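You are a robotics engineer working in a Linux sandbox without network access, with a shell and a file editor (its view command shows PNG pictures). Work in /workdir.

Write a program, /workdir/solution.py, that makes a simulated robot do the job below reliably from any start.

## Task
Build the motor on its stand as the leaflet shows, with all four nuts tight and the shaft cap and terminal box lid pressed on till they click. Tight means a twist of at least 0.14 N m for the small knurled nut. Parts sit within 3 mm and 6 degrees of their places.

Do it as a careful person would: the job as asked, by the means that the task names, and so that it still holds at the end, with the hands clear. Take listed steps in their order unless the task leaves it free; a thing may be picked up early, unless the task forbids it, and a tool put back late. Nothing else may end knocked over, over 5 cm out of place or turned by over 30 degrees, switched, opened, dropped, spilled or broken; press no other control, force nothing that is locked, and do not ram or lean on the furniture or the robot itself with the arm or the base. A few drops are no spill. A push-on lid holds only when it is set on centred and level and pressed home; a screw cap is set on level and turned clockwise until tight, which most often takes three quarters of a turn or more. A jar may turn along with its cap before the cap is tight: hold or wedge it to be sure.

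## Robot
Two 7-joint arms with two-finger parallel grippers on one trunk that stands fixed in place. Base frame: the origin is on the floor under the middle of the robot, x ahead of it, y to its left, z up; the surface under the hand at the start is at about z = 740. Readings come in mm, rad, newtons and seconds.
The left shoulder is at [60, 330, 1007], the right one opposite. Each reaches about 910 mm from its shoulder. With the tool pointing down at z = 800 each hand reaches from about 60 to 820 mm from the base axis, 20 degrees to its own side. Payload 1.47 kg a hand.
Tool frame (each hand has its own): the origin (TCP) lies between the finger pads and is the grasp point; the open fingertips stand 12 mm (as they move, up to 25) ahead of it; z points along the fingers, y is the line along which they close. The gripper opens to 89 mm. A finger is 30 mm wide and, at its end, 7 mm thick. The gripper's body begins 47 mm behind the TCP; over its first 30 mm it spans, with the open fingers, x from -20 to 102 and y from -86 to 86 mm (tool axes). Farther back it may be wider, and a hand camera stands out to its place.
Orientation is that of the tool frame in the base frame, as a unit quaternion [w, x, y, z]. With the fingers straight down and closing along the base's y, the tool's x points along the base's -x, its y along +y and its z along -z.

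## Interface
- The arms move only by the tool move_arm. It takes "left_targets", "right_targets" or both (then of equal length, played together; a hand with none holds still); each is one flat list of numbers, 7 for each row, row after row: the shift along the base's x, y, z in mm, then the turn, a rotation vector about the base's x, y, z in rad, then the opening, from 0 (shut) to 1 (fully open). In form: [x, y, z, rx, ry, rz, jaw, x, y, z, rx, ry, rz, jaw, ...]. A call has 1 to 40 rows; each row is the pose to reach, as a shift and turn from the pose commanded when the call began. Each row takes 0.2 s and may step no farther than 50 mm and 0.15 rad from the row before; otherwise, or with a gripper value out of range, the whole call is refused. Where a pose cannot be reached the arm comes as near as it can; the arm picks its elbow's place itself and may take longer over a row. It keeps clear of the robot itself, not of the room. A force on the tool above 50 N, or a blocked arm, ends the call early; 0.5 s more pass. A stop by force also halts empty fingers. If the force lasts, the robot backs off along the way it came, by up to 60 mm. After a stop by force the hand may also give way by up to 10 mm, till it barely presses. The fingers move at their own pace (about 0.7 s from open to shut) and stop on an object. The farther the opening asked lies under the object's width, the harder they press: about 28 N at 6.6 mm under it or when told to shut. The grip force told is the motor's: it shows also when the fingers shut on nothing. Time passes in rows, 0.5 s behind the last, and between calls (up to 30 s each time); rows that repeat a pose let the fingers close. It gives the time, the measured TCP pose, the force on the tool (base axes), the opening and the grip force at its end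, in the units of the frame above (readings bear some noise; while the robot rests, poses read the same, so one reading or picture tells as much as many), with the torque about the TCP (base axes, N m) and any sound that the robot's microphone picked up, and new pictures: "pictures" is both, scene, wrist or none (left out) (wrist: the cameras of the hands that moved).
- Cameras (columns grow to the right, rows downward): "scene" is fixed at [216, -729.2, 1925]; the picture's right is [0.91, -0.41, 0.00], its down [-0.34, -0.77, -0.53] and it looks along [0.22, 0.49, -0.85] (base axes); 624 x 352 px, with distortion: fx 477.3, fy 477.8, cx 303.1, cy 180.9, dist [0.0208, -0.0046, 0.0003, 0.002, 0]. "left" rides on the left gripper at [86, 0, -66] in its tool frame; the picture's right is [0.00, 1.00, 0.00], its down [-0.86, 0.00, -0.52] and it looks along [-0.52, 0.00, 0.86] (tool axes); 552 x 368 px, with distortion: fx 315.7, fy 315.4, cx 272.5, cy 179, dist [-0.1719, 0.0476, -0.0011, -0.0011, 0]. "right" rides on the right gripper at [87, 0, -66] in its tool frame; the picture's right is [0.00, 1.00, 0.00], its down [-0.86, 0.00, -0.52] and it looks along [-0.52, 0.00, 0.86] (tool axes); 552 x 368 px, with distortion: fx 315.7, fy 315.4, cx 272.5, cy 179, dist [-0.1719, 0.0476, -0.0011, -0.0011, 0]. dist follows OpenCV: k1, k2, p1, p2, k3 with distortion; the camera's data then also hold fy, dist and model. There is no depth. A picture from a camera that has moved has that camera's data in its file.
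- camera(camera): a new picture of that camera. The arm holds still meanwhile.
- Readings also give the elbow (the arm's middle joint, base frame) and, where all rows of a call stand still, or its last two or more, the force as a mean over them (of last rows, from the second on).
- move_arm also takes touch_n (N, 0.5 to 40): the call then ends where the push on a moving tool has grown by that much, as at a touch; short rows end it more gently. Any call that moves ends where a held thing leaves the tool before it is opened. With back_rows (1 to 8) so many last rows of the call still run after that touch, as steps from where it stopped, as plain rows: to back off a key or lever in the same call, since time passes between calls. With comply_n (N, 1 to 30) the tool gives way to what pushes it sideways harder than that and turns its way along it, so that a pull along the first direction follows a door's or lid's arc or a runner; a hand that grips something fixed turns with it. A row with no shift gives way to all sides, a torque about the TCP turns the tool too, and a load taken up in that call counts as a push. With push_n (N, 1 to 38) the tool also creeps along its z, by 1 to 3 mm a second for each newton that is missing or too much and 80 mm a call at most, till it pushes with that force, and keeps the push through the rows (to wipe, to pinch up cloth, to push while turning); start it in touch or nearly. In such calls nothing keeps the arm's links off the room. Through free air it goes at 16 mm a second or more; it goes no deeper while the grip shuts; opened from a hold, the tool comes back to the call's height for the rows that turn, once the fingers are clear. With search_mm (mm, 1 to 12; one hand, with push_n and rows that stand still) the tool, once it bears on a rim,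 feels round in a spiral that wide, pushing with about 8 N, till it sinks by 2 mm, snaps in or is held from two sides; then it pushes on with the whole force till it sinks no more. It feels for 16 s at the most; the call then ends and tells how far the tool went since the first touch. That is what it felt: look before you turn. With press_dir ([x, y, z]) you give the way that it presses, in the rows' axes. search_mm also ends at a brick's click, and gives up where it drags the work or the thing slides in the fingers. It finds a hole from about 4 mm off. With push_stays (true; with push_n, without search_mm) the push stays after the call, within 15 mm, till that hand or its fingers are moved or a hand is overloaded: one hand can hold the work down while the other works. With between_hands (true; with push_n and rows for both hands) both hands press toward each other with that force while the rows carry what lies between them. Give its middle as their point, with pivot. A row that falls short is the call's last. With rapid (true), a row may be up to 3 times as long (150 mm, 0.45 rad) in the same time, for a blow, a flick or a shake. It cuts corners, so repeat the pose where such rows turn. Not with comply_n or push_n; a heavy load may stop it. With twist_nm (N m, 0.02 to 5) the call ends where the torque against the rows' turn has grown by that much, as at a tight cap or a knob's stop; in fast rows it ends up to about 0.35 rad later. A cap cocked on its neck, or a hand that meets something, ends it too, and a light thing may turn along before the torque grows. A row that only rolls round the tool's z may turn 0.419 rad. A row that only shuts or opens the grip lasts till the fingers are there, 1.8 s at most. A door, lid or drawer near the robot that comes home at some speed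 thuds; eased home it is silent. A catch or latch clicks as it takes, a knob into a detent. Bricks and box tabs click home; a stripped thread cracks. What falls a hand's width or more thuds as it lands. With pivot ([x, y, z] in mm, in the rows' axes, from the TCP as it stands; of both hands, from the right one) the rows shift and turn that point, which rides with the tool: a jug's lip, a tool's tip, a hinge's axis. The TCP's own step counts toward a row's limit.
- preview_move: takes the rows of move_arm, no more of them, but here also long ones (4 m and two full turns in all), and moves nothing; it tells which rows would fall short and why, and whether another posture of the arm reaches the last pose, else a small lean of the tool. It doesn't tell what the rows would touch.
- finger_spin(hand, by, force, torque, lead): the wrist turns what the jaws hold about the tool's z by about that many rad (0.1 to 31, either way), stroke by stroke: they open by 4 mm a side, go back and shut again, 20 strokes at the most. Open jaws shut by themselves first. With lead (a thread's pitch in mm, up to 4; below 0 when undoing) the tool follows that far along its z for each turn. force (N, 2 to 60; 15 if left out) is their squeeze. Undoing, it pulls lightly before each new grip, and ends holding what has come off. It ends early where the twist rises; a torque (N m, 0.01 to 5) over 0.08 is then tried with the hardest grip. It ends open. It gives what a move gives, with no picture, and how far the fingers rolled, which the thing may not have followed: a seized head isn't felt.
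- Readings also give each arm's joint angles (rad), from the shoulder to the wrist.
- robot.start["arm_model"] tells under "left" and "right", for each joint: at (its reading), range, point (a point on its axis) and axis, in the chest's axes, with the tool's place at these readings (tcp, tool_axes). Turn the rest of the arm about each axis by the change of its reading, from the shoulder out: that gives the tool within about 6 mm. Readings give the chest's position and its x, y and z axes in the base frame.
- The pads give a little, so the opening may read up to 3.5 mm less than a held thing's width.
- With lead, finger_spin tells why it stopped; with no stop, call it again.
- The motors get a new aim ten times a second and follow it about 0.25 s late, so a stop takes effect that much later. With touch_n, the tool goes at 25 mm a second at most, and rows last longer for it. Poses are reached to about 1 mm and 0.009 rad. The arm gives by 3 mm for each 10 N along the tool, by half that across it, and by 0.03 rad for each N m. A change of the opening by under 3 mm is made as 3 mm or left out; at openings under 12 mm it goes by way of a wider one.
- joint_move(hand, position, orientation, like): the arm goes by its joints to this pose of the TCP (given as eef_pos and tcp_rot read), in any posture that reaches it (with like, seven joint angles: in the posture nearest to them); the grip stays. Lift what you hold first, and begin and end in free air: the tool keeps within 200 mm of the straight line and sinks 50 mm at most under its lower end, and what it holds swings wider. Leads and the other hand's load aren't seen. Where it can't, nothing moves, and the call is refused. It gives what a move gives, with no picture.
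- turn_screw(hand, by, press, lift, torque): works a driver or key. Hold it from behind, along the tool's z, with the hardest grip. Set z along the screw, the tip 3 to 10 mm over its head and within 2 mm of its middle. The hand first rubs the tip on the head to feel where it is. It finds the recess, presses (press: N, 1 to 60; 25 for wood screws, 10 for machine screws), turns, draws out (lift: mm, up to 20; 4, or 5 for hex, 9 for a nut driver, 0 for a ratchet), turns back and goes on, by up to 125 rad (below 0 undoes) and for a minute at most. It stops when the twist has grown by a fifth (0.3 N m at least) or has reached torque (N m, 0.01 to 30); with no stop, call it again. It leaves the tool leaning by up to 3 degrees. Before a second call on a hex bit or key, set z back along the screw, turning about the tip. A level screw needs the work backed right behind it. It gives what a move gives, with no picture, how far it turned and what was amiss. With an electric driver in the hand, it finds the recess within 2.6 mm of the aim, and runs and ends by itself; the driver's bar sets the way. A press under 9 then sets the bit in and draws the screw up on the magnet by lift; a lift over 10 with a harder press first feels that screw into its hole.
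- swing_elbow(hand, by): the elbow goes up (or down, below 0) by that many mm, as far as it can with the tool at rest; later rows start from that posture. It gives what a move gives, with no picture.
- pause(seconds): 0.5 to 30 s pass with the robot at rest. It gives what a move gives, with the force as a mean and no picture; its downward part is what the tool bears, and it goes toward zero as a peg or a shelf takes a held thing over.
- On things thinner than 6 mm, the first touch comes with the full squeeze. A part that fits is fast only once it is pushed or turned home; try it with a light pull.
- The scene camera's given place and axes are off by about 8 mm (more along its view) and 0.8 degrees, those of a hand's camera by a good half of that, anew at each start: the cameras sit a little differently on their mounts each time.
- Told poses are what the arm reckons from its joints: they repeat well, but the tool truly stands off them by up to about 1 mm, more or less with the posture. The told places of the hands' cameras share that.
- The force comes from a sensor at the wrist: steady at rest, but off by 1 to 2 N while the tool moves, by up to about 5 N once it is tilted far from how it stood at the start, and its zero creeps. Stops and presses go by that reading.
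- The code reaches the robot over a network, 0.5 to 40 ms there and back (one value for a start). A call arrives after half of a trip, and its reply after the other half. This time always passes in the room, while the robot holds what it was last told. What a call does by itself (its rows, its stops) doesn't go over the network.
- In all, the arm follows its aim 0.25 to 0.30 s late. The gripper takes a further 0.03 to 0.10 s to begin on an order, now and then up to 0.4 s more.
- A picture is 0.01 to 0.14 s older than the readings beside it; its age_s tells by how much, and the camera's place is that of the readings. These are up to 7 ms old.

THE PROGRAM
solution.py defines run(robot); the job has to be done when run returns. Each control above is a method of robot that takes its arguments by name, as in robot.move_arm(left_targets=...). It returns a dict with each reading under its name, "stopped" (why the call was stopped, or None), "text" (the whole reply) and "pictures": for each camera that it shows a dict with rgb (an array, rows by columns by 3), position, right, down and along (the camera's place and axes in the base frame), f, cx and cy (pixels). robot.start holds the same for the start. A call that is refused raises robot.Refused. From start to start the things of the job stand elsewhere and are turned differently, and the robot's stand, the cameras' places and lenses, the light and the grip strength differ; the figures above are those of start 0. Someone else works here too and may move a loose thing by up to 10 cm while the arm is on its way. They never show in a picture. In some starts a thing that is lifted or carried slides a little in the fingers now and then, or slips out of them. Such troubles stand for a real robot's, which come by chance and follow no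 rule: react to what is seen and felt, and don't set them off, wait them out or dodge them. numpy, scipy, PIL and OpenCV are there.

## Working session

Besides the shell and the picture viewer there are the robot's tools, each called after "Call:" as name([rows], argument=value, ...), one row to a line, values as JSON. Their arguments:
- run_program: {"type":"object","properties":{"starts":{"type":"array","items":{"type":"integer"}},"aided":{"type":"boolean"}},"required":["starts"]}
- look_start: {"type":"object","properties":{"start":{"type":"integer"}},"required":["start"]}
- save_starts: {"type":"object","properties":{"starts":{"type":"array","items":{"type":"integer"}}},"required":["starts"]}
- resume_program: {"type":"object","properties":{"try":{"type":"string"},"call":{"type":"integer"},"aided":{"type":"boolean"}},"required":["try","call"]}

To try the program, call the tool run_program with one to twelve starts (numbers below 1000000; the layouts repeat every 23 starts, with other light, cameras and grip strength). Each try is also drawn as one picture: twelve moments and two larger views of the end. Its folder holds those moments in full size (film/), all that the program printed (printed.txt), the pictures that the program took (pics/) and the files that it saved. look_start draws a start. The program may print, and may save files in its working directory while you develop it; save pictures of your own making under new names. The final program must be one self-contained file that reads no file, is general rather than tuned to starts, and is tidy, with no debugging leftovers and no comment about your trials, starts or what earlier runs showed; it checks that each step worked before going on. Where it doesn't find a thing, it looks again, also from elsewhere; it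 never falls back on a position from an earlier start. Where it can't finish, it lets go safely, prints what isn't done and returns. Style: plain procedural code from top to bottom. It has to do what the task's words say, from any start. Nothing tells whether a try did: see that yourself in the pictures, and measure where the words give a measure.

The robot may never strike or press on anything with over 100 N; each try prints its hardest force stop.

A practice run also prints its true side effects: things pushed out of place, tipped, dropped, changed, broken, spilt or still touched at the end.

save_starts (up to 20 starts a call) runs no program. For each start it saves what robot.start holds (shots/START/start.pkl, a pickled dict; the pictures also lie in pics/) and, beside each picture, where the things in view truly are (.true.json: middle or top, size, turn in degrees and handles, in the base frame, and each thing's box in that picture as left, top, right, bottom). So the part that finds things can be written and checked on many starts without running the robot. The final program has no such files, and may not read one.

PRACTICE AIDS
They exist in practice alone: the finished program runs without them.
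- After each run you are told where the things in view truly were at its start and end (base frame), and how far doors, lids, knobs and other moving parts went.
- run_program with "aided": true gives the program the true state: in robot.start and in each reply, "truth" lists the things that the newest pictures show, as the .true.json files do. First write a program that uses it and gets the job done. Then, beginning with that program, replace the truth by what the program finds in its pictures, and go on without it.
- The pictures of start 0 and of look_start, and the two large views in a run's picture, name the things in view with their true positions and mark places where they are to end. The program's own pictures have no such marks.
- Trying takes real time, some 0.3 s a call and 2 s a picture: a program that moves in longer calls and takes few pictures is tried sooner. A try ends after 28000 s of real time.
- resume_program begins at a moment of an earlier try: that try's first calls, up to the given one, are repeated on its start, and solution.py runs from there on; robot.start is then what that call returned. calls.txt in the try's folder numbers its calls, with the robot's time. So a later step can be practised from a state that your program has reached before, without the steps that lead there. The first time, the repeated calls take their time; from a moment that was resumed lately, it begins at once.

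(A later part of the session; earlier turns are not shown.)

```bash
cd /workdir; cat src/30_motion.py src/40_vision.py
```

```text
# ---------------------------------------------------------------- moving the hands

FULL_GAP = 88.8
REACH = 636.0
OVERHEAD = 215.0
STROKE = 296.0
SIDE = {"left": 1, "right": -1}
PARKED = {name: (400.0, 420.0 * side, 1060.0) for name, side in SIDE.items()}
CAMERA_PLACE = np.array([86.45, 0.0, -66.3])
CAMERA_AXES = Rotation.from_matrix([[0, -0.856, -0.517], [1, 0, 0], [0, -0.517, 0.856]]).as_matrix()

state = {}
hands = {}


class Trouble(Exception):
    """A step didn't work out."""


def tip_reach(gap):
    """How far the fingertips stand ahead of the TCP: they swing on 55 mm links."""
    return np.sqrt(55.0 ** 2 - (gap / 2 - 9.0) ** 2) - 30.0


def shoulder(name):
    return np.array([60.0, 330.0 * SIDE[name], 1007.0])


def bearing(name, place):
    return heading(place - shoulder(name))


def wrist_yaw(name, place, yaw):
    """The same heading, counted so that the arm's last joint stays in its range."""
    middle = bearing(name, place) + 184 * SIDE[name]
    return middle + wrap(yaw - middle)


def stretch(name, place, yaw, pitch):
    """How far from the shoulder this pose puts the wrist."""
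    along = tool_axes(yaw, pitch)[:, 2]
    way = place - 247 * along - shoulder(name)
    return np.linalg.norm(way - 76 * unit(way - (way @ along) * along))


def strain(name, place, yaw, pitch):
    """0 for a pose that the arm takes with ease; grows as it is too far, too far across, or too much turned."""
    turned = abs(yaw - bearing(name, place) - 184 * SIDE[name])
    return (max(0, stretch(name, place, yaw, pitch) - REACH) + max(0, -SIDE[name] * place[1] - 240)
            + max(0, turned - 162) / 3)


def within_reach(name, place, yaw, pitch):
    """The place, drawn in toward the shoulder as far as the arm's reach asks."""
    inward = unit((shoulder(name) - place) * (1, 1, 0))
    for _ in range(3):
        place = place + inward * max(0, stretch(name, place, yaw, pitch) - REACH - 4)
    return place


def read(reply):
    """Takes over a reply's readings. The told aim is kept unless the hand has left it."""
    state["fast"] |= "snap" in reply["text"] or "click" in reply["text"]
    for name, hand in hands.items():
        if name + "_eef_pos" not in reply:
            continue
        w, x, y, z = reply[name + "_tcp_rot"]
        hand["R"] = Rotation.from_quat([x, y, z, w]).as_matrix()
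        hand["told"] = np.array(reply[name + "_eef_pos"], float)
        hand["p"] = hand["told"] + hand["offset"]
        hand["gap"] = reply[name + "_finger_gap"]
        hand["force"] = np.array(reply[name + "_force"], float)
        hand["joints"] = np.array(reply[name + "_joint angles"], float)
        if np.linalg.norm(turn_vector(hand["R"] @ hand["aim"].T)) > 0.014:
            hand["aim"] = hand["R"]
            rough = bearing(name, hand["p"]) + SIDE[name] * (180 + np.degrees(hand["joints"][6]))
            hand["yaw"] = rough + wrap(heading(-hand["R"][:, 0]) - rough)
            hand["pitch"] = np.degrees(np.arcsin(-hand["R"][2, 0]))
    return reply


def call(control, **arguments):
    return read(getattr(state["robot"], control)(**arguments))


def move(name, way=(), gap=None, step=40.0, rest=0, **options):
    """Moves through the poses (place, yaw, pitch) of way; rest rows stand still at the end."""
    hand = hands[name]
    if gap is not None:
        hand["jaw"] = float(np.clip(gap / FULL_GAP, 0, 1))
    poses, last = [], np.r_[hand["p"], hand["yaw"], hand["pitch"]]
    for place, yaw, pitch in way:
        goal = np.r_[hand["p"] + np.round(place - hand["p"]), yaw, pitch]
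        count = max(np.linalg.norm((goal - last)[:3]) / step, np.linalg.norm((goal - last)[3:]) / 7.5, 1)
        poses += list(np.linspace(last, goal, int(np.ceil(count)) + 1)[1:])
        last = goal
    poses += [last] * (rest if way else max(rest, 1))
    origin = hand["p"]
    while poses:
        count = min(40, sum(abs(pose[3] - hand["yaw"]) + abs(pose[4] - hand["pitch"]) < 170 for pose in poses[:40]))
        batch, poses = poses[:count], poses[count:]
        rows = [np.r_[pose[:3] - origin, turn_vector(tool_axes(*pose[3:]) @ hand["aim"].T) * bool(way), hand["jaw"]]
                for pose in batch]
        origin = batch[-1][:3]
        if way:
            hand.update(yaw=batch[-1][3], pitch=batch[-1][4], aim=tool_axes(*batch[-1][3:]))
        reply = call("move_arm", **{name + "_targets": np.concatenate(rows).tolist()}, **options)
        if reply["stopped"] or np.linalg.norm(hand["p"] - origin) > 25:
            break
    return reply


def shift(name, by, **options):
    hand = hands[name]
    return move(name, [(hand["p"] + by, hand["yaw"], hand["pitch"])], **options)


def roll(name, angle, before=None, after=None, **options):
    """Turns the hand about its own axis, with the fingers set to a gap before and after."""
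    hand = hands[name]
    rows = []
    if before is not None:
        hand["jaw"] = before / FULL_GAP
        rows.append([0.0] * 6 + [hand["jaw"]])
    for part in np.linspace(0, angle, int(np.ceil(abs(angle) / 23.5)) + 1)[1:]:
        rows.append([0.0] * 3 + turn_vector(rz(part)).tolist() + [hand["jaw"]])
    if after is not None:
        hand["jaw"] = after / FULL_GAP
        rows.append(rows[-1][:6] + [hand["jaw"]])
    hand.update(yaw=hand["yaw"] + angle, aim=rz(angle) @ hand["aim"])
    return call("move_arm", **{name + "_targets": sum(rows, [])}, **options)


def held_pose(name):
    hand = hands[name]
    return compose((hand["p"], hand["R"]), hand["held"])


def check_hold(name, reply):
    """Notices a part that has left the fingers."""
    hand = hands[name]
    if hand["held"] and ("left the" in (reply["stopped"] or "") or reply[name + "_gripper_force"] < 1.5
                         or hand["gap"] < PARTS[hand["kind"]].width - 5):
        release(name)
        raise Trouble("the %s slipped out of the fingers" % hand["kind"])


def release(name):
    """Notes where the held part has left the hand."""
    state["released"] = name, held_pose(name)[0]
    hands[name]["held"] = None


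def route(name, place, yaw, pitch, pace):
    """Poses on the way to a pose, over all that stands between: high for an empty hand, low for a full one."""
    hand = hands[name]
    start = np.array([hand["yaw"] - bearing(name, hand["p"]), hand["pitch"]])
    swing = (yaw - bearing(name, place), pitch) - start
    if apart(hand["p"], place) < 16 and np.linalg.norm(swing) < 12:
        return []
    places, risk = carrying_way(name, place) if hand["held"] else (np.linspace(hand["p"], place, 200), np.ones(200))
    turned = np.r_[0, np.cumsum(risk[1:] ** -2)] / np.sum(risk[1:] ** -2)
    rows = np.maximum(apart(places[1:], places[:-1]) / pace, np.diff(turned) * np.linalg.norm(swing) / 6.5)
    rows = np.r_[0, np.cumsum(rows)]
    poses = resample(np.c_[places, start + turned[:, None] * swing], rows, int(rows[-1]) + 2)
    poses[:, 3] += [bearing(name, pose[:3]) for pose in poses]
    if hand["held"]:
        heights = ndimage.maximum_filter1d(carrying_heights(name, poses), 3)
        poses[:, 2] = np.minimum(np.maximum.accumulate(heights), np.maximum.accumulate(heights[::-1])[::-1])
    else:
        poses[:, 2] = np.maximum(poses[:, 2], TABLE + OVERHEAD)
    return [(within_reach(name, pose[:3], *pose[3:]), *pose[3:]) for pose in poses]


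def travel(name, place, yaw, pitch, gap=None, within=8.0):
    pace = 25.0 if hands[name]["held"] else 44.0
    reply = move(name, route(name, place, yaw, pitch, pace) + [(place, yaw, pitch)], gap, step=pace + 3, rest=1)
    check_hold(name, reply)
    if np.linalg.norm(hands[name]["p"] - place) + abs(hands[name]["yaw"] - yaw) > within:
        raise Trouble("the %s hand didn't get to where it was sent" % name)


def settle(name, place, yaw, pitch):
    """Corrects the hand's pose until it is as near as the arm's steps allow, or something is in the way."""
    hand = hands[name]
    force = hand["force"]
    for _ in range(4):
        check_hold(name, move(name, [(place, yaw, pitch)], step=20, rest=1))
        if abs(place - hand["p"])[:2].max() < 0.55 or np.linalg.norm(hand["force"] - force) > 5:
            break


def rise(name, by):
    hand = hands[name]
    place = within_reach(name, hand["p"] + (0, 0, by), hand["yaw"], hand["pitch"])
    check_hold(name, move(name, [(place, hand["yaw"], hand["pitch"])], step=15, rest=1))


def unwind(name):
    """Brings an arm, with its hand high up, to its side and back to its easy posture."""
    x, y, z, w = Rotation.from_matrix(tool_axes(50.0 * SIDE[name], 0)).as_quat()
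    try:
        call("joint_move", hand=name, position=list(PARKED[name]), orientation=[w, x, y, z],
             like=[0.25, -0.3, 0, 2.1, 0, 1.3, -2.5])
    except state["robot"].Refused:
        pass


def park(name):
    hand, place = hands[name], np.array(PARKED[name])
    if np.linalg.norm(hand["p"] - place) > 15:
        turned = np.clip(hand["yaw"] - bearing(name, hand["p"]), -320, 320)
        travel(name, place, bearing(name, place) + turned, 0, within=np.inf)


def make_room(name):
    """Parks the other hand, and unwinds an arm whose joints have crept toward their ends."""
    for other, hand in hands.items():
        wound = abs(hand["joints"][[0, 2, 4]]).max() > 1.9 and not hand["held"]
        if other != name or wound:
            park(other)
        if wound:
            unwind(other)


# ---------------------------------------------------------------- pictures and model fitting

def make_view(picture, name):
    """A picture with its camera; a hand camera's view also holds the pose of the tool."""
    axes = Rotation.from_matrix(np.transpose([picture[key] for key in ("right", "down", "along")])).as_matrix()
    view = dict(name=name, told=(np.array(picture["position"], float), axes), rgb=picture["rgb"],
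                image=cv2.GaussianBlur(picture["rgb"].astype(np.float32), (0, 0), 0.6),
                lens=np.array([picture["f"], picture.get("fy", picture["f"]), picture["cx"], picture["cy"]]),
                dist=np.array(picture.get("dist", np.zeros(5)), float))
    if name in hands:
        hand = hands[name]
        view.update(tool=compose(view["told"], invert((CAMERA_PLACE, CAMERA_AXES))), gap=hand["gap"])
        hand["offset"] = view["tool"][0] - hand["told"]
        hand["p"] = view["tool"][0]
    return view


def snap(name):
    return make_view(state["robot"].camera(camera=name)["pictures"][name], name)


def camera_of(view):
    if view["name"] not in hands:
        return view["told"]
    return compose(view["told"], hands[view["name"]]["mount"])


def project(view, points):
    """Pixels of points; those out of sight get far-off pixels."""
    place, axes = camera_of(view)
    c = (points - place) @ axes
    depth = np.maximum(c[..., 2], 1e-3)
    x, y = c[..., 0] / depth, c[..., 1] / depth
    r = np.minimum(x * x + y * y, 2.0)
    k1, k2, p1, p2, k3 = view["dist"]
    g = 1 + r * (k1 + r * (k2 + r * k3))
    xy = np.stack([x * g + 2 * p1 * x * y + p2 * (r + 2 * x * x), y * g + p1 * (r + 2 * y * y) + 2 * p2 * x * y], -1)
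    return np.clip(xy * view["lens"][:2] + view["lens"][2:], -3000, 3000)


def in_picture(view, pixels, border=3):
    height, width = view["rgb"].shape[:2]
    return ((pixels >= border) & (pixels < (width - border - 1, height - border - 1))).all(-1)


def sample(image, pixels):
    grid = pixels.reshape(len(pixels), -1, 2).astype(np.float32)
    found = cv2.remap(image, grid, None, cv2.INTER_LINEAR, borderMode=cv2.BORDER_REPLICATE)
    return found.reshape(pixels.shape[:-1] + image.shape[2:])


def finger_model(gap, margin=0.0):
    tip, inner = tip_reach(gap), gap / 2 - margin
    solids = []
    for width, low, high in ((7, -70, tip), (15, -70, tip - 17), (32, -70, tip - 38)):
        for a, b in ((inner, inner + width + 2 * margin), (-inner - width - 2 * margin, -inner)):
            solids.append(box(-16 - margin, 16 + margin, a, b, low, high + margin, ""))
    return solids


def edges_in(view, model, pose, others=()):
    """The model's edge points that the view shows, with their pixels and picture normals."""
    eye = camera_of(view)[0]
    points, tangents = outline(model, (eye - pose[0]) @ pose[1])
    points, tangents = points @ pose[1].T + pose[0], tangents @ pose[1].T
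    pixels = project(view, points)
    shown = in_picture(view, pixels) & ~hidden(model, pose, points, eye)
    for other, other_pose in others:
        shown &= ~hidden(other, other_pose, points, eye)
    if "tool" in view:
        shown &= ~hidden(finger_model(view["gap"], 1.2), view["tool"], points, eye)
    along = unit(project(view, points[shown] + 0.1 * tangents[shown]) - pixels[shown])
    return points[shown], pixels[shown], along[:, ::-1] * (1, -1)


def search(view, model, pose, moves, frame=np.eye(3), pivot=0.0, others=(), blur=1.0):
    """Tries shifts and turns (mm, degrees, in frame) of a model; gives the pose that meets most edges."""
    points, _, normals = edges_in(view, model, pose, others)
    if len(points) < 12:
        return pose
    every = len(points) // 300 + 1
    centre, normals = pose[0] + pivot * pose[1][:, 2], normals[::every]
    shifts, turns = moves[:, :3] @ frame.T, turn(np.radians(moves[:, 3:]) @ frame.T)
    slopes = np.gradient(cv2.GaussianBlur(view["image"], (0, 0), blur), axis=(1, 0))
    scores = []
    for some in np.array_split(np.arange(len(moves)), len(moves) // 500 + 1):
        moved = (points[::every] - centre) @ turns[some].transpose(0, 2, 1) + (centre + shifts[some])[:, None]
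        pixels = project(view, moved)
        change = np.linalg.norm(sum(sample(slopes[k], pixels) * normals[:, k, None] for k in (0, 1)), axis=2)
        scores.append((change / (change + 4)).mean(1))
    best = np.concatenate(scores).argmax()
    return centre + shifts[best] + turns[best] @ (pose[0] - centre), turns[best] @ pose[1]


def edge_profiles(view, pixels, normals, reach):
    """Colour change along each normal, in half pixels from -reach to reach."""
    steps = np.arange(-reach - 0.5, reach + 0.51, 0.5)
    line = pixels[:, None] + normals[:, None] * steps[:, None]
    side = 0.8 * (normals[:, ::-1] * (1, -1))[:, None]
    colours = (sample(view["image"], line + side) + sample(view["image"], line - side)) / 2
    return steps[1:-1], np.linalg.norm(colours[:, 2:] - colours[:, :-2], axis=2)


def match_edges(view, points, pixels, normals, reach):
    """For each edge point: how far off the picture's edge lies, its weight, and pixels per mm."""
    steps, change = edge_profiles(view, pixels, normals, reach + 0.5)
    peak = (change[:, 1:-1] >= change[:, :-2]) & (change[:, 1:-1] > change[:, 2:])
    merit = np.sqrt(change[:, 1:-1]) * peak * np.exp(-(steps[1:-1] / reach) ** 2)
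    best, row = merit.argmax(1) + 1, np.arange(len(points))
    a, b, c = change[row, best - 1], change[row, best], change[row, best + 1]
    off = steps[best] + np.clip(0.25 * (a - c) / np.minimum(a - 2 * b + c, -1e-6), -0.25, 0.25)
    weight = np.clip((b - 2.5) / 10, 0, 1) * (merit.max(1) > 0)
    slope = np.stack([((project(view, points + 0.1 * e) - pixels) * normals).sum(1) * 10 for e in np.eye(3)], 1)
    return off, weight, slope


def robust_step(jacobian, off, weight, reach, drift):
    """Least squares with outliers weighted down; each unknown has a prior of 1 about -drift."""
    step = np.zeros(jacobian.shape[1])
    for _ in range(8):
        w = weight / (1 + ((off - jacobian @ step) / (reach / 4)) ** 2)
        step = np.linalg.solve(jacobian.T @ (jacobian * w[:, None]) + 2 * np.eye(len(step)),
                               jacobian.T @ (w * off) - 2 * drift)
    return step


def fit(views, model, pose, spread, others=(), frame=np.eye(3), pivot=0.0, reaches=(4, 3, 2, 2, 1.5)):
    """Moves a model onto the edges in the views. spread: how far it may be off, in mm along and
    degrees about the axes of frame. Gives the pose and the share of its edges that were found."""
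    spread = np.r_[spread[:3], np.radians(spread[3:])]
    drift, share = np.zeros(6), 0.0
    for reach in reaches:
        centre = pose[0] + pivot * pose[1][:, 2]
        rows = []
        for view in views:
            points, pixels, normals = edges_in(view, model, pose, others)
            if len(points):
                off, weight, slope = match_edges(view, points, pixels, normals, reach)
                rows.append(np.c_[slope @ frame, np.cross(points - centre, slope) @ frame, off, weight])
        if sum(map(len, rows)) < 12:
            return pose, 0.0
        rows = np.vstack(rows)
        step = robust_step(rows[:, :6] * spread, rows[:, 6], rows[:, 7], reach, drift)
        drift += step
        share = np.mean(rows[:, 7] * (abs(rows[:, 6] - rows[:, :6] @ (step * spread)) < 0.8))
        R = turn(frame @ (step * spread)[3:])
        pose = centre + R @ (pose[0] - centre) + frame @ (step * spread)[:3], R @ pose[1]
    return pose, share


def calibrate(name, views, stand, stand_spread):
    """Fits how a hand's camera sits on its mount, and the stand's pose with it."""
    hand = hands[name]
    spread = np.r_[5, 5, 5, np.radians([0.6, 0.6, 0.6]), stand_spread, stand_spread, 0.05, np.radians(stand_spread / 2)]
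    drift = np.r_[hand["mount"][0], turn_vector(hand["mount"][1]), 0, 0, 0, 0] / spread
    for reach in (20, 12, 6, 4, 3, 3, 2, 2, 1.5):
        rows = []
        for view in views:
            eye, axes = camera_of(view)
            points, pixels, normals = edges_in(view, MODEL["stand"], stand)
            if len(points) < 12:
                continue
            off, weight, slope = match_edges(view, points, pixels, normals, min(reach, 4))
            if reach > 4:
                steps, few = np.linspace(-reach, reach, 13), np.linspace(-reach, reach, 3)
                moves = grid(steps, steps, 0.6 * few, [0], [0], few / 7)
                seen = compose(search(view, MODEL["stand"], stand, moves, axes, 55, blur=reach / 8), invert(stand))
                off = ((project(view, points @ seen[1].T + seen[0]) - pixels) * normals).sum(1)
                weight = np.ones(len(off))
            rows.append(np.c_[-slope @ view["told"][1], -np.cross(points - eye, slope) @ axes, slope,
                              np.cross(points - stand[0], slope)[:, 2], off, weight])
        rows = np.vstack(rows)
        step = robust_step(rows[:, :10] * spread, rows[:, 10], rows[:, 11], reach, drift)
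        drift += step
        step *= spread
        hand["mount"] = hand["mount"][0] + step[:3], hand["mount"][1] @ turn(step[3:6])
        stand = stand[0] + step[6:9], turn([0, 0, step[9]]) @ stand[1]
    return stand, np.mean(rows[:, 11] * (abs(rows[:, 10]) < 0.8))
```

```bash
cd /workdir; cat src/50_finding.py src/60_survey.py
```

```text
# ---------------------------------------------------------------- finding things by their colours

# Ranges of log red/green, log blue/green and log green, each less that of the table.
COLOURS = {
    "table": ((-0.14, 0.12), (-0.11, 0.11), (-9, 9)),
    "blue": ((-0.5, 0.12), (0.17, 0.7), (-9, 9)),
    "red": ((0.58, 9), (-0.25, 0.14), (-9, 9)),
    "brass": ((0.2, 0.58), (-9, -0.27), (-9, 9)),
    "wood": ((0.36, 0.6), (-0.42, -0.15), (-9, 9)),
    "dark": ((0.14, 0.38), (-0.06, 0.18), (-9, 0.2)),
    "white": ((0.17, 0.36), (-0.08, 0.1), (0.15, 9)),
    "grey": ((0.16, 0.36), (-0.06, 0.16), (-9, 9)),
    "steel": ((0.0, 0.38), (-0.04, 0.34), (-9, 0.2)),
    "shade": ((-9, 9), (-9, 9), (-9, -0.25)),
}
METALS = ("brass", "grey", "steel")

# How a part shows from above: rings (colour, height over its foot, radii), and the radius where the table shows.
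LOOKS = {
    "stator": ([("red", 42, 26, 33), ("no red", 42, 0, 18)], 54),
    "shield": ([("blue", 25, 10, 38)], 54),
    "rotor": ([("grey", 67, 9, 19), ("wood", 41, 30, 38)], 58),
    "fan": ([("white", 6, 0, 36)], 41),
    "washer": ([("steel", 2, 10.5, 13.5), ("wood", -8, 17, 23)], 40),
    "lid": ([("dark", 15.5, 0, 20)], 33),
    "bearing": ([("red", 9, 8.5, 12), ("no red", 9, 0, 4.5)], 16),
    "capacitor": ([("white", 55, 0, 13), ("blue", 41, 14, 17)], 17),
    "nut": ([("brass", 21, 4.5, 9)], 12),
    "cap": ([("red", 15, 0, 7)], 11),
    "seal": ([("dark", 8, 6, 9.5)], 12),
    "spacer": ([("brass", 8, 6, 8), ("shade", 8, 0, 3)], 10),
}


def colour_map(view, colour):
    """How well each pixel has this colour, from 0 to 1."""
    if colour.startswith("no "):
        return 1 - colour_map(view, colour[3:])
    if colour not in view:
        red, green, blue = cv2.split(np.log(cv2.GaussianBlur(view["image"], (0, 0), 0.6) + 12))
        tones = np.dstack([red - green, blue - green, green])
        hand = hands[view["name"]]
        if "table tone" not in hand:
            hand["table tone"] = np.median(tones[(red - green < -0.15) & (blue - green < 0.15)], axis=0)
        low, high = np.transpose(COLOURS[colour]) + hand["table tone"]
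        inside = np.minimum(tones - low, high - tones) / (0.06, 0.06, 0.2)
        glare = (view["image"][..., :2].min(2) > 235) & (colour in METALS)
        view[colour] = np.clip(0.5 + inside.min(2), 0.8 * glare, 1).astype(np.float32)
    return view[colour]


def clear_of_fingers(view):
    """1 for the pixels in which no finger shows."""
    mask = np.ones(view["rgb"].shape[:2], np.float32)
    for _, _, size in finger_model(view["gap"], 3.0):
        corners = grid(size[0:2], size[2:4], (-35, size[5])) @ view["tool"][1].T + view["tool"][0]
        cv2.fillConvexPoly(mask, cv2.convexHull(project(view, corners).astype(np.int32)), 0)
    return mask


def seen_at(view, image, points):
    """An image's values at points in the room, and whether the view shows each point."""
    pixels = project(view, points)
    return sample(image, pixels), in_picture(view, pixels) * sample(clear_of_fingers(view), pixels)


def plan_points(centre, half_sizes, step):
    """A level grid of points about centre, as rows by columns by 3."""
    x, y = (np.arange(-half, half + 0.1, step) for half in half_sizes)
    return (grid(x, y, [0]) + (centre[0], centre[1], TABLE)).reshape(len(x), len(y), 3)


def plan_of(views, colour, points):
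    """How well the points have this colour, as a mean over the views; steep and near ones count more."""
    total, weights = 0.0, 1e-9
    for view in views:
        value, shown = seen_at(view, colour_map(view, colour), points)
        ray = camera_of(view)[0] - points
        weight = shown * 1e4 * ray[..., 2] ** 4 / np.sum(ray * ray, axis=-1) ** 3
        total, weights = total + weight * value, weights + weight
    return total / weights


def seen_free(views, points, margin=1):
    """How surely points lie in free air: some view shows the bare table behind them."""
    free = 0.0
    for view in views:
        table = cv2.erode(colour_map(view, "table"), np.ones((2 * margin + 1,) * 2, np.uint8))
        value, shown = seen_at(view, table, points)
        free = np.maximum(free, value * shown)
    return free


def mean_under(plan, mask):
    return cv2.filter2D(plan.astype(np.float32), -1, mask.astype(np.float32) / mask.sum())


def radii(size, step):
    """A square of cells, each with its distance from the middle."""
    return apart(plan_points((0, 0), [step * np.ceil(size / step)] * 2, step), 0)


def peaks_of(score, points, least, cells):
    """(score, point) for each best place within so many cells, the best first."""
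    peaks = (score > least) & (score == ndimage.maximum_filter(score, int(cells)))
    return sorted(zip(score[peaks], points[peaks]), key=lambda peak: -peak[0])


def find_stand(views):
    """The stand's rough pose and how well it shows: a blue plate with a dark box and cup on it."""
    points = plan_points((570, 0), (380, 380), 4.0)
    blue = plan_of(views, "blue", points + (0, 0, 55))
    around = plan_points((0, 0), (132, 132), 4.0)
    best = 0.0, None
    for yaw in range(0, 360, 4):
        x, y, _ = np.moveaxis(around @ rz(yaw), -1, 0)
        plate, rim = (abs(x - 5) < 99) & (abs(y) < 46), (abs(x - 5) < 115) & (abs(y) < 62)
        dark = (abs(x - BOX_X) < 23) & (abs(y) < 23) | (np.hypot(x - CUP_X, y) < 18)
        score = mean_under(blue, plate & ~dark) - mean_under(blue, rim & ~plate) / 2 - mean_under(blue, dark) / 3
        if score.max() > best[0]:
            best = score.max(), upright(*points.reshape(-1, 3)[score.argmax()], yaw)
    return best


def spots_of(views, kind, points, free):
    """The places among a level grid of points at which the views show such a part: (score, foot), best first.
    free tells at which of the points the bare table shows."""
    rings, clear = LOOKS[kind]
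    step = points[0, 1, 1] - points[0, 0, 1]
    radius = radii(clear + 6, step)
    feet = points + (0, 0, SUPPORT.get(kind, (None, 0))[1])
    _, height, inner, outer = rings[0]
    score = mean_under(1 - seen_free(views, feet + (0, 0, height / 2)), (radius >= inner) & (radius <= outer))
    score *= mean_under(free, (radius > clear + 1) & (radius < clear + 6))
    for colour, height, inner, outer in rings:
        score *= mean_under(plan_of(views, colour, feet + (0, 0, height)), (radius >= inner) & (radius <= outer))
    return peaks_of(score, feet, 0.05, 2 * clear / step)


def tilt_of(pose):
    """0 for a part on its foot, 90 on its side, 180 on its head."""
    return 90 * round(lean_of(pose[1]) / 90)


def middle_of(kind, pose):
    return pose[0] + pose[1][:, 2] * PARTS[kind].height / 2


def half_height(kind, tilt):
    return max(size[3] for _, _, size in MODEL[kind]) if tilt == 90 else PARTS[kind].height / 2


def spot_under(kind, pose):
    """The point of the surface under a part's middle."""
    return middle_of(kind, pose) - (0, 0, half_height(kind, tilt_of(pose)))


def resting(kind, spot, tilt, yaw):
    """The pose of a part that rests on spot; on its side, its top points along yaw."""
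    axes = rz(yaw) @ turn([0, np.radians(tilt), 0])
    return spot + (0, 0, half_height(kind, tilt)) - axes[:, 2] * PARTS[kind].height / 2, axes


def on_support(kind, pose):
    return kind in SUPPORT and abs(pose[0][2] - TABLE - SUPPORT[kind][1]) < 0.5


def with_all_edges(model):
    return [(shape, "tbijs", size) for shape, _, size in model]


def loose_model(kind, pose):
    """A loose part's model, with its support if it is on one."""
    if on_support(kind, pose):
        return MODEL[kind] + MODEL[SUPPORT[kind][0]]
    return with_all_edges(MODEL[kind]) if tilt_of(pose) else MODEL[kind]


def colour_share(view, kind, pose):
    """How well the view has the colour of a part's top at this pose, from 0 to 1."""
    colour, height, inner, outer = LOOKS[kind][0][0]
    angles = np.linspace(0, 2 * np.pi, 48)
    ring = np.c_[np.cos(angles), np.sin(angles), 0 * angles] * (0.3 * inner + 0.7 * outer)
    ring[:, 2] = height - 3 * bool(tilt_of(pose))
    value, shown = seen_at(view, colour_map(view, colour), ring @ pose[1].T + pose[0])
    return (value * shown).sum() / max(shown.sum(), 10)


def slide_to_fit(view, model, pose, within, turns, pivot):
    """Fits a model that may be shifted on its level by up to within mm, and if it turns, by 15 degrees."""
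    scale = view["lens"][0] / np.linalg.norm(camera_of(view)[0] - pose[0])
    for size, angle in ((within, 15), (within / 5, 3)):
        steps, yaws = np.linspace(-size, size, 15), np.linspace(-angle, angle, 7) if turns else [0]
        moves = grid(steps, steps, [0], [0], [0], yaws)
        pose = search(view, model, pose, moves, pivot=pivot, blur=max(0.7, scale * size / 14))
    return fit([view], model, pose, (2, 2, 0, 0, 0, 2 * turns), pivot=pivot, reaches=(3, 2, 1.5))


def locate(view, kind, pose, within, any_yaw=False):
    """Fits a loose part up to within mm from pose. Gives its pose and how well it fits, from 0 to 1."""
    on_rest = kind == "washer" and on_support(kind, pose)
    period = 90 if kind in SQUARE else 180 if on_rest else 0
    turns, pivot = bool(period) or tilt_of(pose) == 90, PARTS[kind].height / 2
    results = []
    for yaw in range(0, period if period and any_yaw else 1, 30):
        found, share = slide_to_fit(view, loose_model(kind, pose), (pose[0], rz(yaw) @ pose[1]), within, turns, pivot)
        if on_rest:
            found = slide_to_fit(view, MODEL[kind], found, 7, False, pivot)[0]
        results.append((found, share * (0.3 + 0.7 * colour_share(view, kind, found))))
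    return max(results, key=lambda result: result[1])


def identify(view, kind, spot, within, expected=None):
    """Fits a part near spot in each way that it can rest; the expected pose has a head start."""
    poses = [resting(kind, spot, tilt, yaw) for tilt in (0, *PARTS[kind].tilts)
             for yaw in range(0, 360 if tilt == 90 else 1, 30)]
    best = max((locate(view, kind, pose, within, True) for pose in poses), key=lambda result: result[1])
    if expected:
        usual = locate(view, kind, expected, within)
        if usual[1] > best[1] - 0.06:
            return usual
    return best


def best_views(views, kind, foot):
    """The views that show most of a part at this place, and from nearest, first."""
    points = grid(*[(-PARTS[kind].radius - 8, 0, PARTS[kind].radius + 8)] * 2, [PARTS[kind].height / 2]) + foot

    def merit(view):
        ray = camera_of(view)[0] - foot
        return seen_at(view, view["image"], points)[1].mean() ** 3 * ray[2] / (ray @ ray)

    return sorted(views, key=merit, reverse=True)


# ---------------------------------------------------------------- looking over the table

CELL = 4.0
WHOLE_TABLE = (540, 0), (360, 580)

# Places beside the stand to look at: ahead and to the hand's side of it, the hand's turn against the arm, its pitch.
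SURVEYS = [[(-60, 220, 150, -15), (120, 230, 30, -10), (0, 380, 30, -20)],
           [(-180, 60, 200, -25), (-110, 320, 110, -20), (40, 400, 70, -15), (160, 60, 50, -10), (100, 220, 25, -5)]]


def look_at(name, target, distance, turned, pitch):
    """A view of target from about this distance, turn against the arm and pitch, as far as the arm allows."""
    options = []
    for a, b in grid(range(20, 341, 10), range(-30, 26, 5)):
        yaw = bearing(name, target) + SIDE[name] * a
        place = target - tool_axes(yaw, b) @ (CAMERA_PLACE + CAMERA_AXES[:, 2] * distance)
        cost = abs(a - turned) + 3 * abs(b - pitch) + 60 * strain(name, place, yaw, b)
        options.append((cost + 20 * max(0, TABLE + OVERHEAD - 10 - place[2]), tuple(place), yaw, b))
    _, place, yaw, pitch = min(options)
    gap = None if hands[name]["held"] else FULL_GAP
    make_room(name)
    travel(name, within_reach(name, np.array(place), yaw, pitch), yaw, pitch, gap, np.inf)
    return snap(name)


def meet_stand(name):
    """Finds the stand, if it isn't known yet, and calibrates this hand's camera on it. Gives the views taken."""
    far = []
    for x, y, least in ((570, 40, 0.58), (690, -60, 0.5), (470, -60, 0.3), (660, 120, 0.3)):
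        hands[name]["mount"] = upright(0, 0, 0)
        far.append(look_at(name, np.array([x, y * SIDE[name], TABLE]), 450, 30, -12))
        score, stand = (1.0, state["stand"]) if "stand" in state else find_stand(far)
        if score < least:
            continue
        views = far + [look_at(name, stand[0] + (0, 0, 55), 240, turned, pitch)
                       for turned, pitch in ((30, -10), (100, 0), (180, 0), (260, 0))]
        for half_turn in (0, 180):
            hands[name]["mount"] = upright(0, 0, 0)
            found, share = calibrate(name, views, (stand[0], rz(half_turn) @ stand[1]), 2 if "stand" in state else 10)
            if share > 0.5:
                state["stand"] = found
                return views
        state.pop("stand", None)
    raise Trouble("the stand wasn't found")


def placed_at(step, z=None):
    return compose(state["stand"], upright(step.x, step.y, step.seat if z is None else z))


def motor():
    """Models and poses of the parts that are built in so far."""
    return [(MODEL[step.kind], placed_at(step)) for step in STEPS[:state["done"]]]


def built_things():
    return motor() + [(MODEL["stand"], state["stand"])]


def loose_things(but=None):
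    """Models and poses of the loose parts and the empty supports, but for one part with its own support."""
    things = [(loose_model(part["kind"], part["pose"]), part["pose"]) for part in state["parts"] if part is not but]
    return things + [(model, pose) for model, pose in state["supports"]
                     if not but or np.linalg.norm(pose[0] - but["pose"][0]) > 8]


def cells_at(plan, points):
    """The values of a plan of the table under these points."""
    index = np.clip(np.rint((points - state["cells"][0, 0])[..., :2] / CELL).astype(int), 0, np.subtract(plan.shape, 1))
    return plan[index[..., 0], index[..., 1]]


def heights_of(things, margin):
    """For each cell of the table's plan, how high these things reach there."""
    cells = state["cells"].reshape(-1, 3)
    heights = np.zeros(len(cells))
    for model, pose in things:
        near = np.flatnonzero(apart(cells, pose[0]) < 150 + margin)
        for solid in model:
            covered = near[hidden([solid], pose, cells[near] - (0, 0, 30), pose[0] + (0, 0, 1e6), -margin)]
            top = (outline(with_all_edges([solid]), (1e3, 0, 0))[0] @ pose[1][2]).max() + pose[0][2]
            heights[covered] = np.maximum(heights[covered], top - TABLE)
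    return heights.reshape(state["cells"].shape[:2])


def pockets(radius):
    """The cells about the stand's cup and terminal box, from which nothing can be taken out."""
    return np.any([apart(state["cells"], placed_at(step)[0]) < radius for step in STEPS[-2:]], axis=0)


def map_table(views):
    """Maps how high all else on the table may reach: up to where some view shows the bare table behind.
    Above a hand's width, only the leaflet is left, and that leans back."""
    cells = state["cells"] = plan_points((560, 0), (440, 640), CELL)
    heights, solid = np.zeros(cells.shape[:2]), np.ones(cells.shape[:2], bool)
    for z in range(0, 280, 20):
        solid &= seen_free(views, cells + (0, 0, z), 0) < 0.4
        heights[solid] = z + 20
    heights[ndimage.binary_fill_holes(heights_of(loose_things() + built_things(), 14) > 0)] = 0
    heights = ndimage.grey_opening(heights, 3)
    bare = ndimage.binary_opening(heights == 0, iterations=2)
    hull = cv2.convexHull(cv2.findNonZero(bare.astype(np.uint8)))
    table = cv2.fillConvexPoly(np.zeros(bare.shape, np.uint8), hull, 1)
    heights = np.minimum(heights, 90 + 2.5 * CELL * ndimage.distance_transform_edt(heights > 0))
    state.update(bare=bare, others=heights * ndimage.binary_erosion(table, iterations=3))


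def is_clear(kind, foot):
    """Whether such a part would fit in here between the things that are known."""
    if (abs((foot - state["stand"][0]) @ state["stand"][1])[:2] < (106, 71)).all():
        return False
    return all(apart(foot, part["pose"][0]) > 0.8 * (PARTS[kind].radius + PARTS[part["kind"]].radius)
               for part in state["parts"])


def note_part(kind, pose):
    state["parts"].append(dict(kind=kind, pose=pose, missed=[]))


def forget_part(part):
    state["parts"] = [other for other in state["parts"] if other is not part]


def missing(kind):
    needed = sum(step.kind == kind for step in STEPS[state["done"]:])
    return needed - sum(part["kind"] == kind for part in state["parts"])


def add_parts(views, centre, half_sizes):
    """Adds to the known parts those that are missing and stand upright in the views."""
    points = plan_points(centre, half_sizes, 2.0)
    free = seen_free(views, points, 0)
    for kind in filter(missing, LOOKS):
        spots = [spot for spot in spots_of(views, kind, points, free) if is_clear(kind, spot[1])]
        found, least = [], 0.08 if kind == "capacitor" else 0.18
        for score, foot in spots[:missing(kind) + 2]:
            fits = [locate(view, kind, upright(*foot), 14, True) for view in best_views(views, kind, foot)[:3]]
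            pose, quality = max(fits, key=lambda result: result[1])
            found.append((score * quality, quality, pose))
        for merit, quality, pose in sorted(found, key=lambda result: -result[0]):
            if missing(kind) and quality > 0.36 and merit > least and is_clear(kind, pose[0]):
                note_part(kind, pose)


def look_around(name, plan):
    return [look_at(name, state["stand"][0] + (x, y * SIDE[name], 0), 400, turned, pitch)
            for x, y, turned, pitch in plan]


def take_stock(views):
    add_parts(views, *WHOLE_TABLE)
    map_table(views)


def survey():
    """Finds the stand and the parts; where one is missing, looks again from elsewhere."""
    views = []
    for name in hands:
        views += meet_stand(name) + look_around(name, SURVEYS[0])
    take_stock(views)
    if any(map(missing, PARTS)):
        take_stock(views + [view for name in hands for view in look_around(name, SURVEYS[1])])


def stray_spots(views, kind, centre, half_sizes):
    """Spots, on the table or on what stands there, with a part's colour that no known part explains."""
    points = plan_points(centre, half_sizes, 2.0)
    floor = ndimage.median_filter(heights_of(built_things() + state["supports"], 0), 3)
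    points[..., 2] += cells_at(floor, points)
    size = min(half_height(kind, 90), PARTS[kind].radius)
    colour = plan_of(views, LOOKS[kind][0][0][0], points + (0, 0, min(size * 1.3, PARTS[kind].height)))
    radius = radii(2 * size, 2.0)
    score = mean_under(colour, radius <= size) - mean_under(colour, (radius > 1.4 * size) & (radius < 2 * size))
    score *= np.where(points[..., 2] > TABLE, 0.6, 1.0) * ~cells_at(pockets(36), points)
    score *= np.where(cells_at(state["bare"], points), 1.0, 0.4) / (1 + apart(points, (*centre[:2], 0)) / 600)
    known = [(loose_model(part["kind"], part["pose"]), part["pose"]) for part in state["parts"]]
    known += [thing for thing in motor() if thing[0] is MODEL[kind]]
    score[cells_at(heights_of(known, 4), points) > 0] = 0
    if LOOKS[kind][0][0][0] == "brass":
        score[cells_at(heights_of(state["supports"], 20), points) > 0] = 0
    return [spot for _, spot in peaks_of(score, points, 0.08, 2 * size)]


def has_moved(views, part):
    """Whether views show a part's place, and none of them the part."""
    top = part["pose"][0] + part["pose"][1][:, 2] * LOOKS[part["kind"]][0][0][1]
    views = [view for view in views if seen_at(view, view["image"], top[None])[1][0] > 0.9]
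    return bool(views) and all(colour_share(view, part["kind"], part["pose"]) < 0.6 for view in views)


def is_new(kind, pose):
    """Whether a find is neither a known part, loose or built in, nor a corner of a wooden support."""
    middle = middle_of(kind, pose)
    known = [middle_of(part["kind"], part["pose"]) for part in state["parts"]]
    known += [middle_of(step.kind, placed_at(step)) for step in STEPS[:state["done"]] if step.kind == kind]
    if LOOKS[kind][0][0][0] == "brass" and cells_at(heights_of(state["supports"], 4), middle) > 0:
        return False
    return all(np.linalg.norm(middle - other) > 12 for other in known)


def review(views, kind, centre, half_sizes):
    """Finds anew the parts that have moved, and looks closely at whatever may be a fallen part of this kind."""
    moved = [part for part in state["parts"]
             if apart(part["pose"][0], (*centre[:2], 0)) < 150 and has_moved(views, part)]
    for part in moved:
        forget_part(part)
    add_parts(views, centre, half_sizes)
    finds = []
    for spot in stray_spots(views, kind, centre, half_sizes)[:4 * (missing(kind) > 0)]:
        name = min(hands, key=lambda name: apart(spot, shoulder(name)))
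        pose, quality = identify(look_at(name, spot, 240, 40, -5), kind, spot, 14 + 40 * (kind == "rotor"))
        finds.append((pose, quality * is_new(kind, pose)))
        if finds[-1][1] > 0.6:
            break
    pose, quality = max(finds, key=lambda find: find[1], default=(None, 0))
    if quality > 0.4:
        note_part(kind, pose)
    for part in moved:
        if missing(part["kind"]):
            state["parts"].append(part)


def look_near(kind, place):
    name, target = min(hands, key=lambda name: apart(place, shoulder(name))), np.r_[place[:2], TABLE]
    views = [look_at(name, target, 380, turned, pitch) for turned, pitch in ((40, -15), (170, -10))]
    review(views, kind, target, (190, 190))


def look_everywhere(kind):
    review([view for name in hands for plan in SURVEYS for view in look_around(name, plan)], kind, *WHOLE_TABLE)
```

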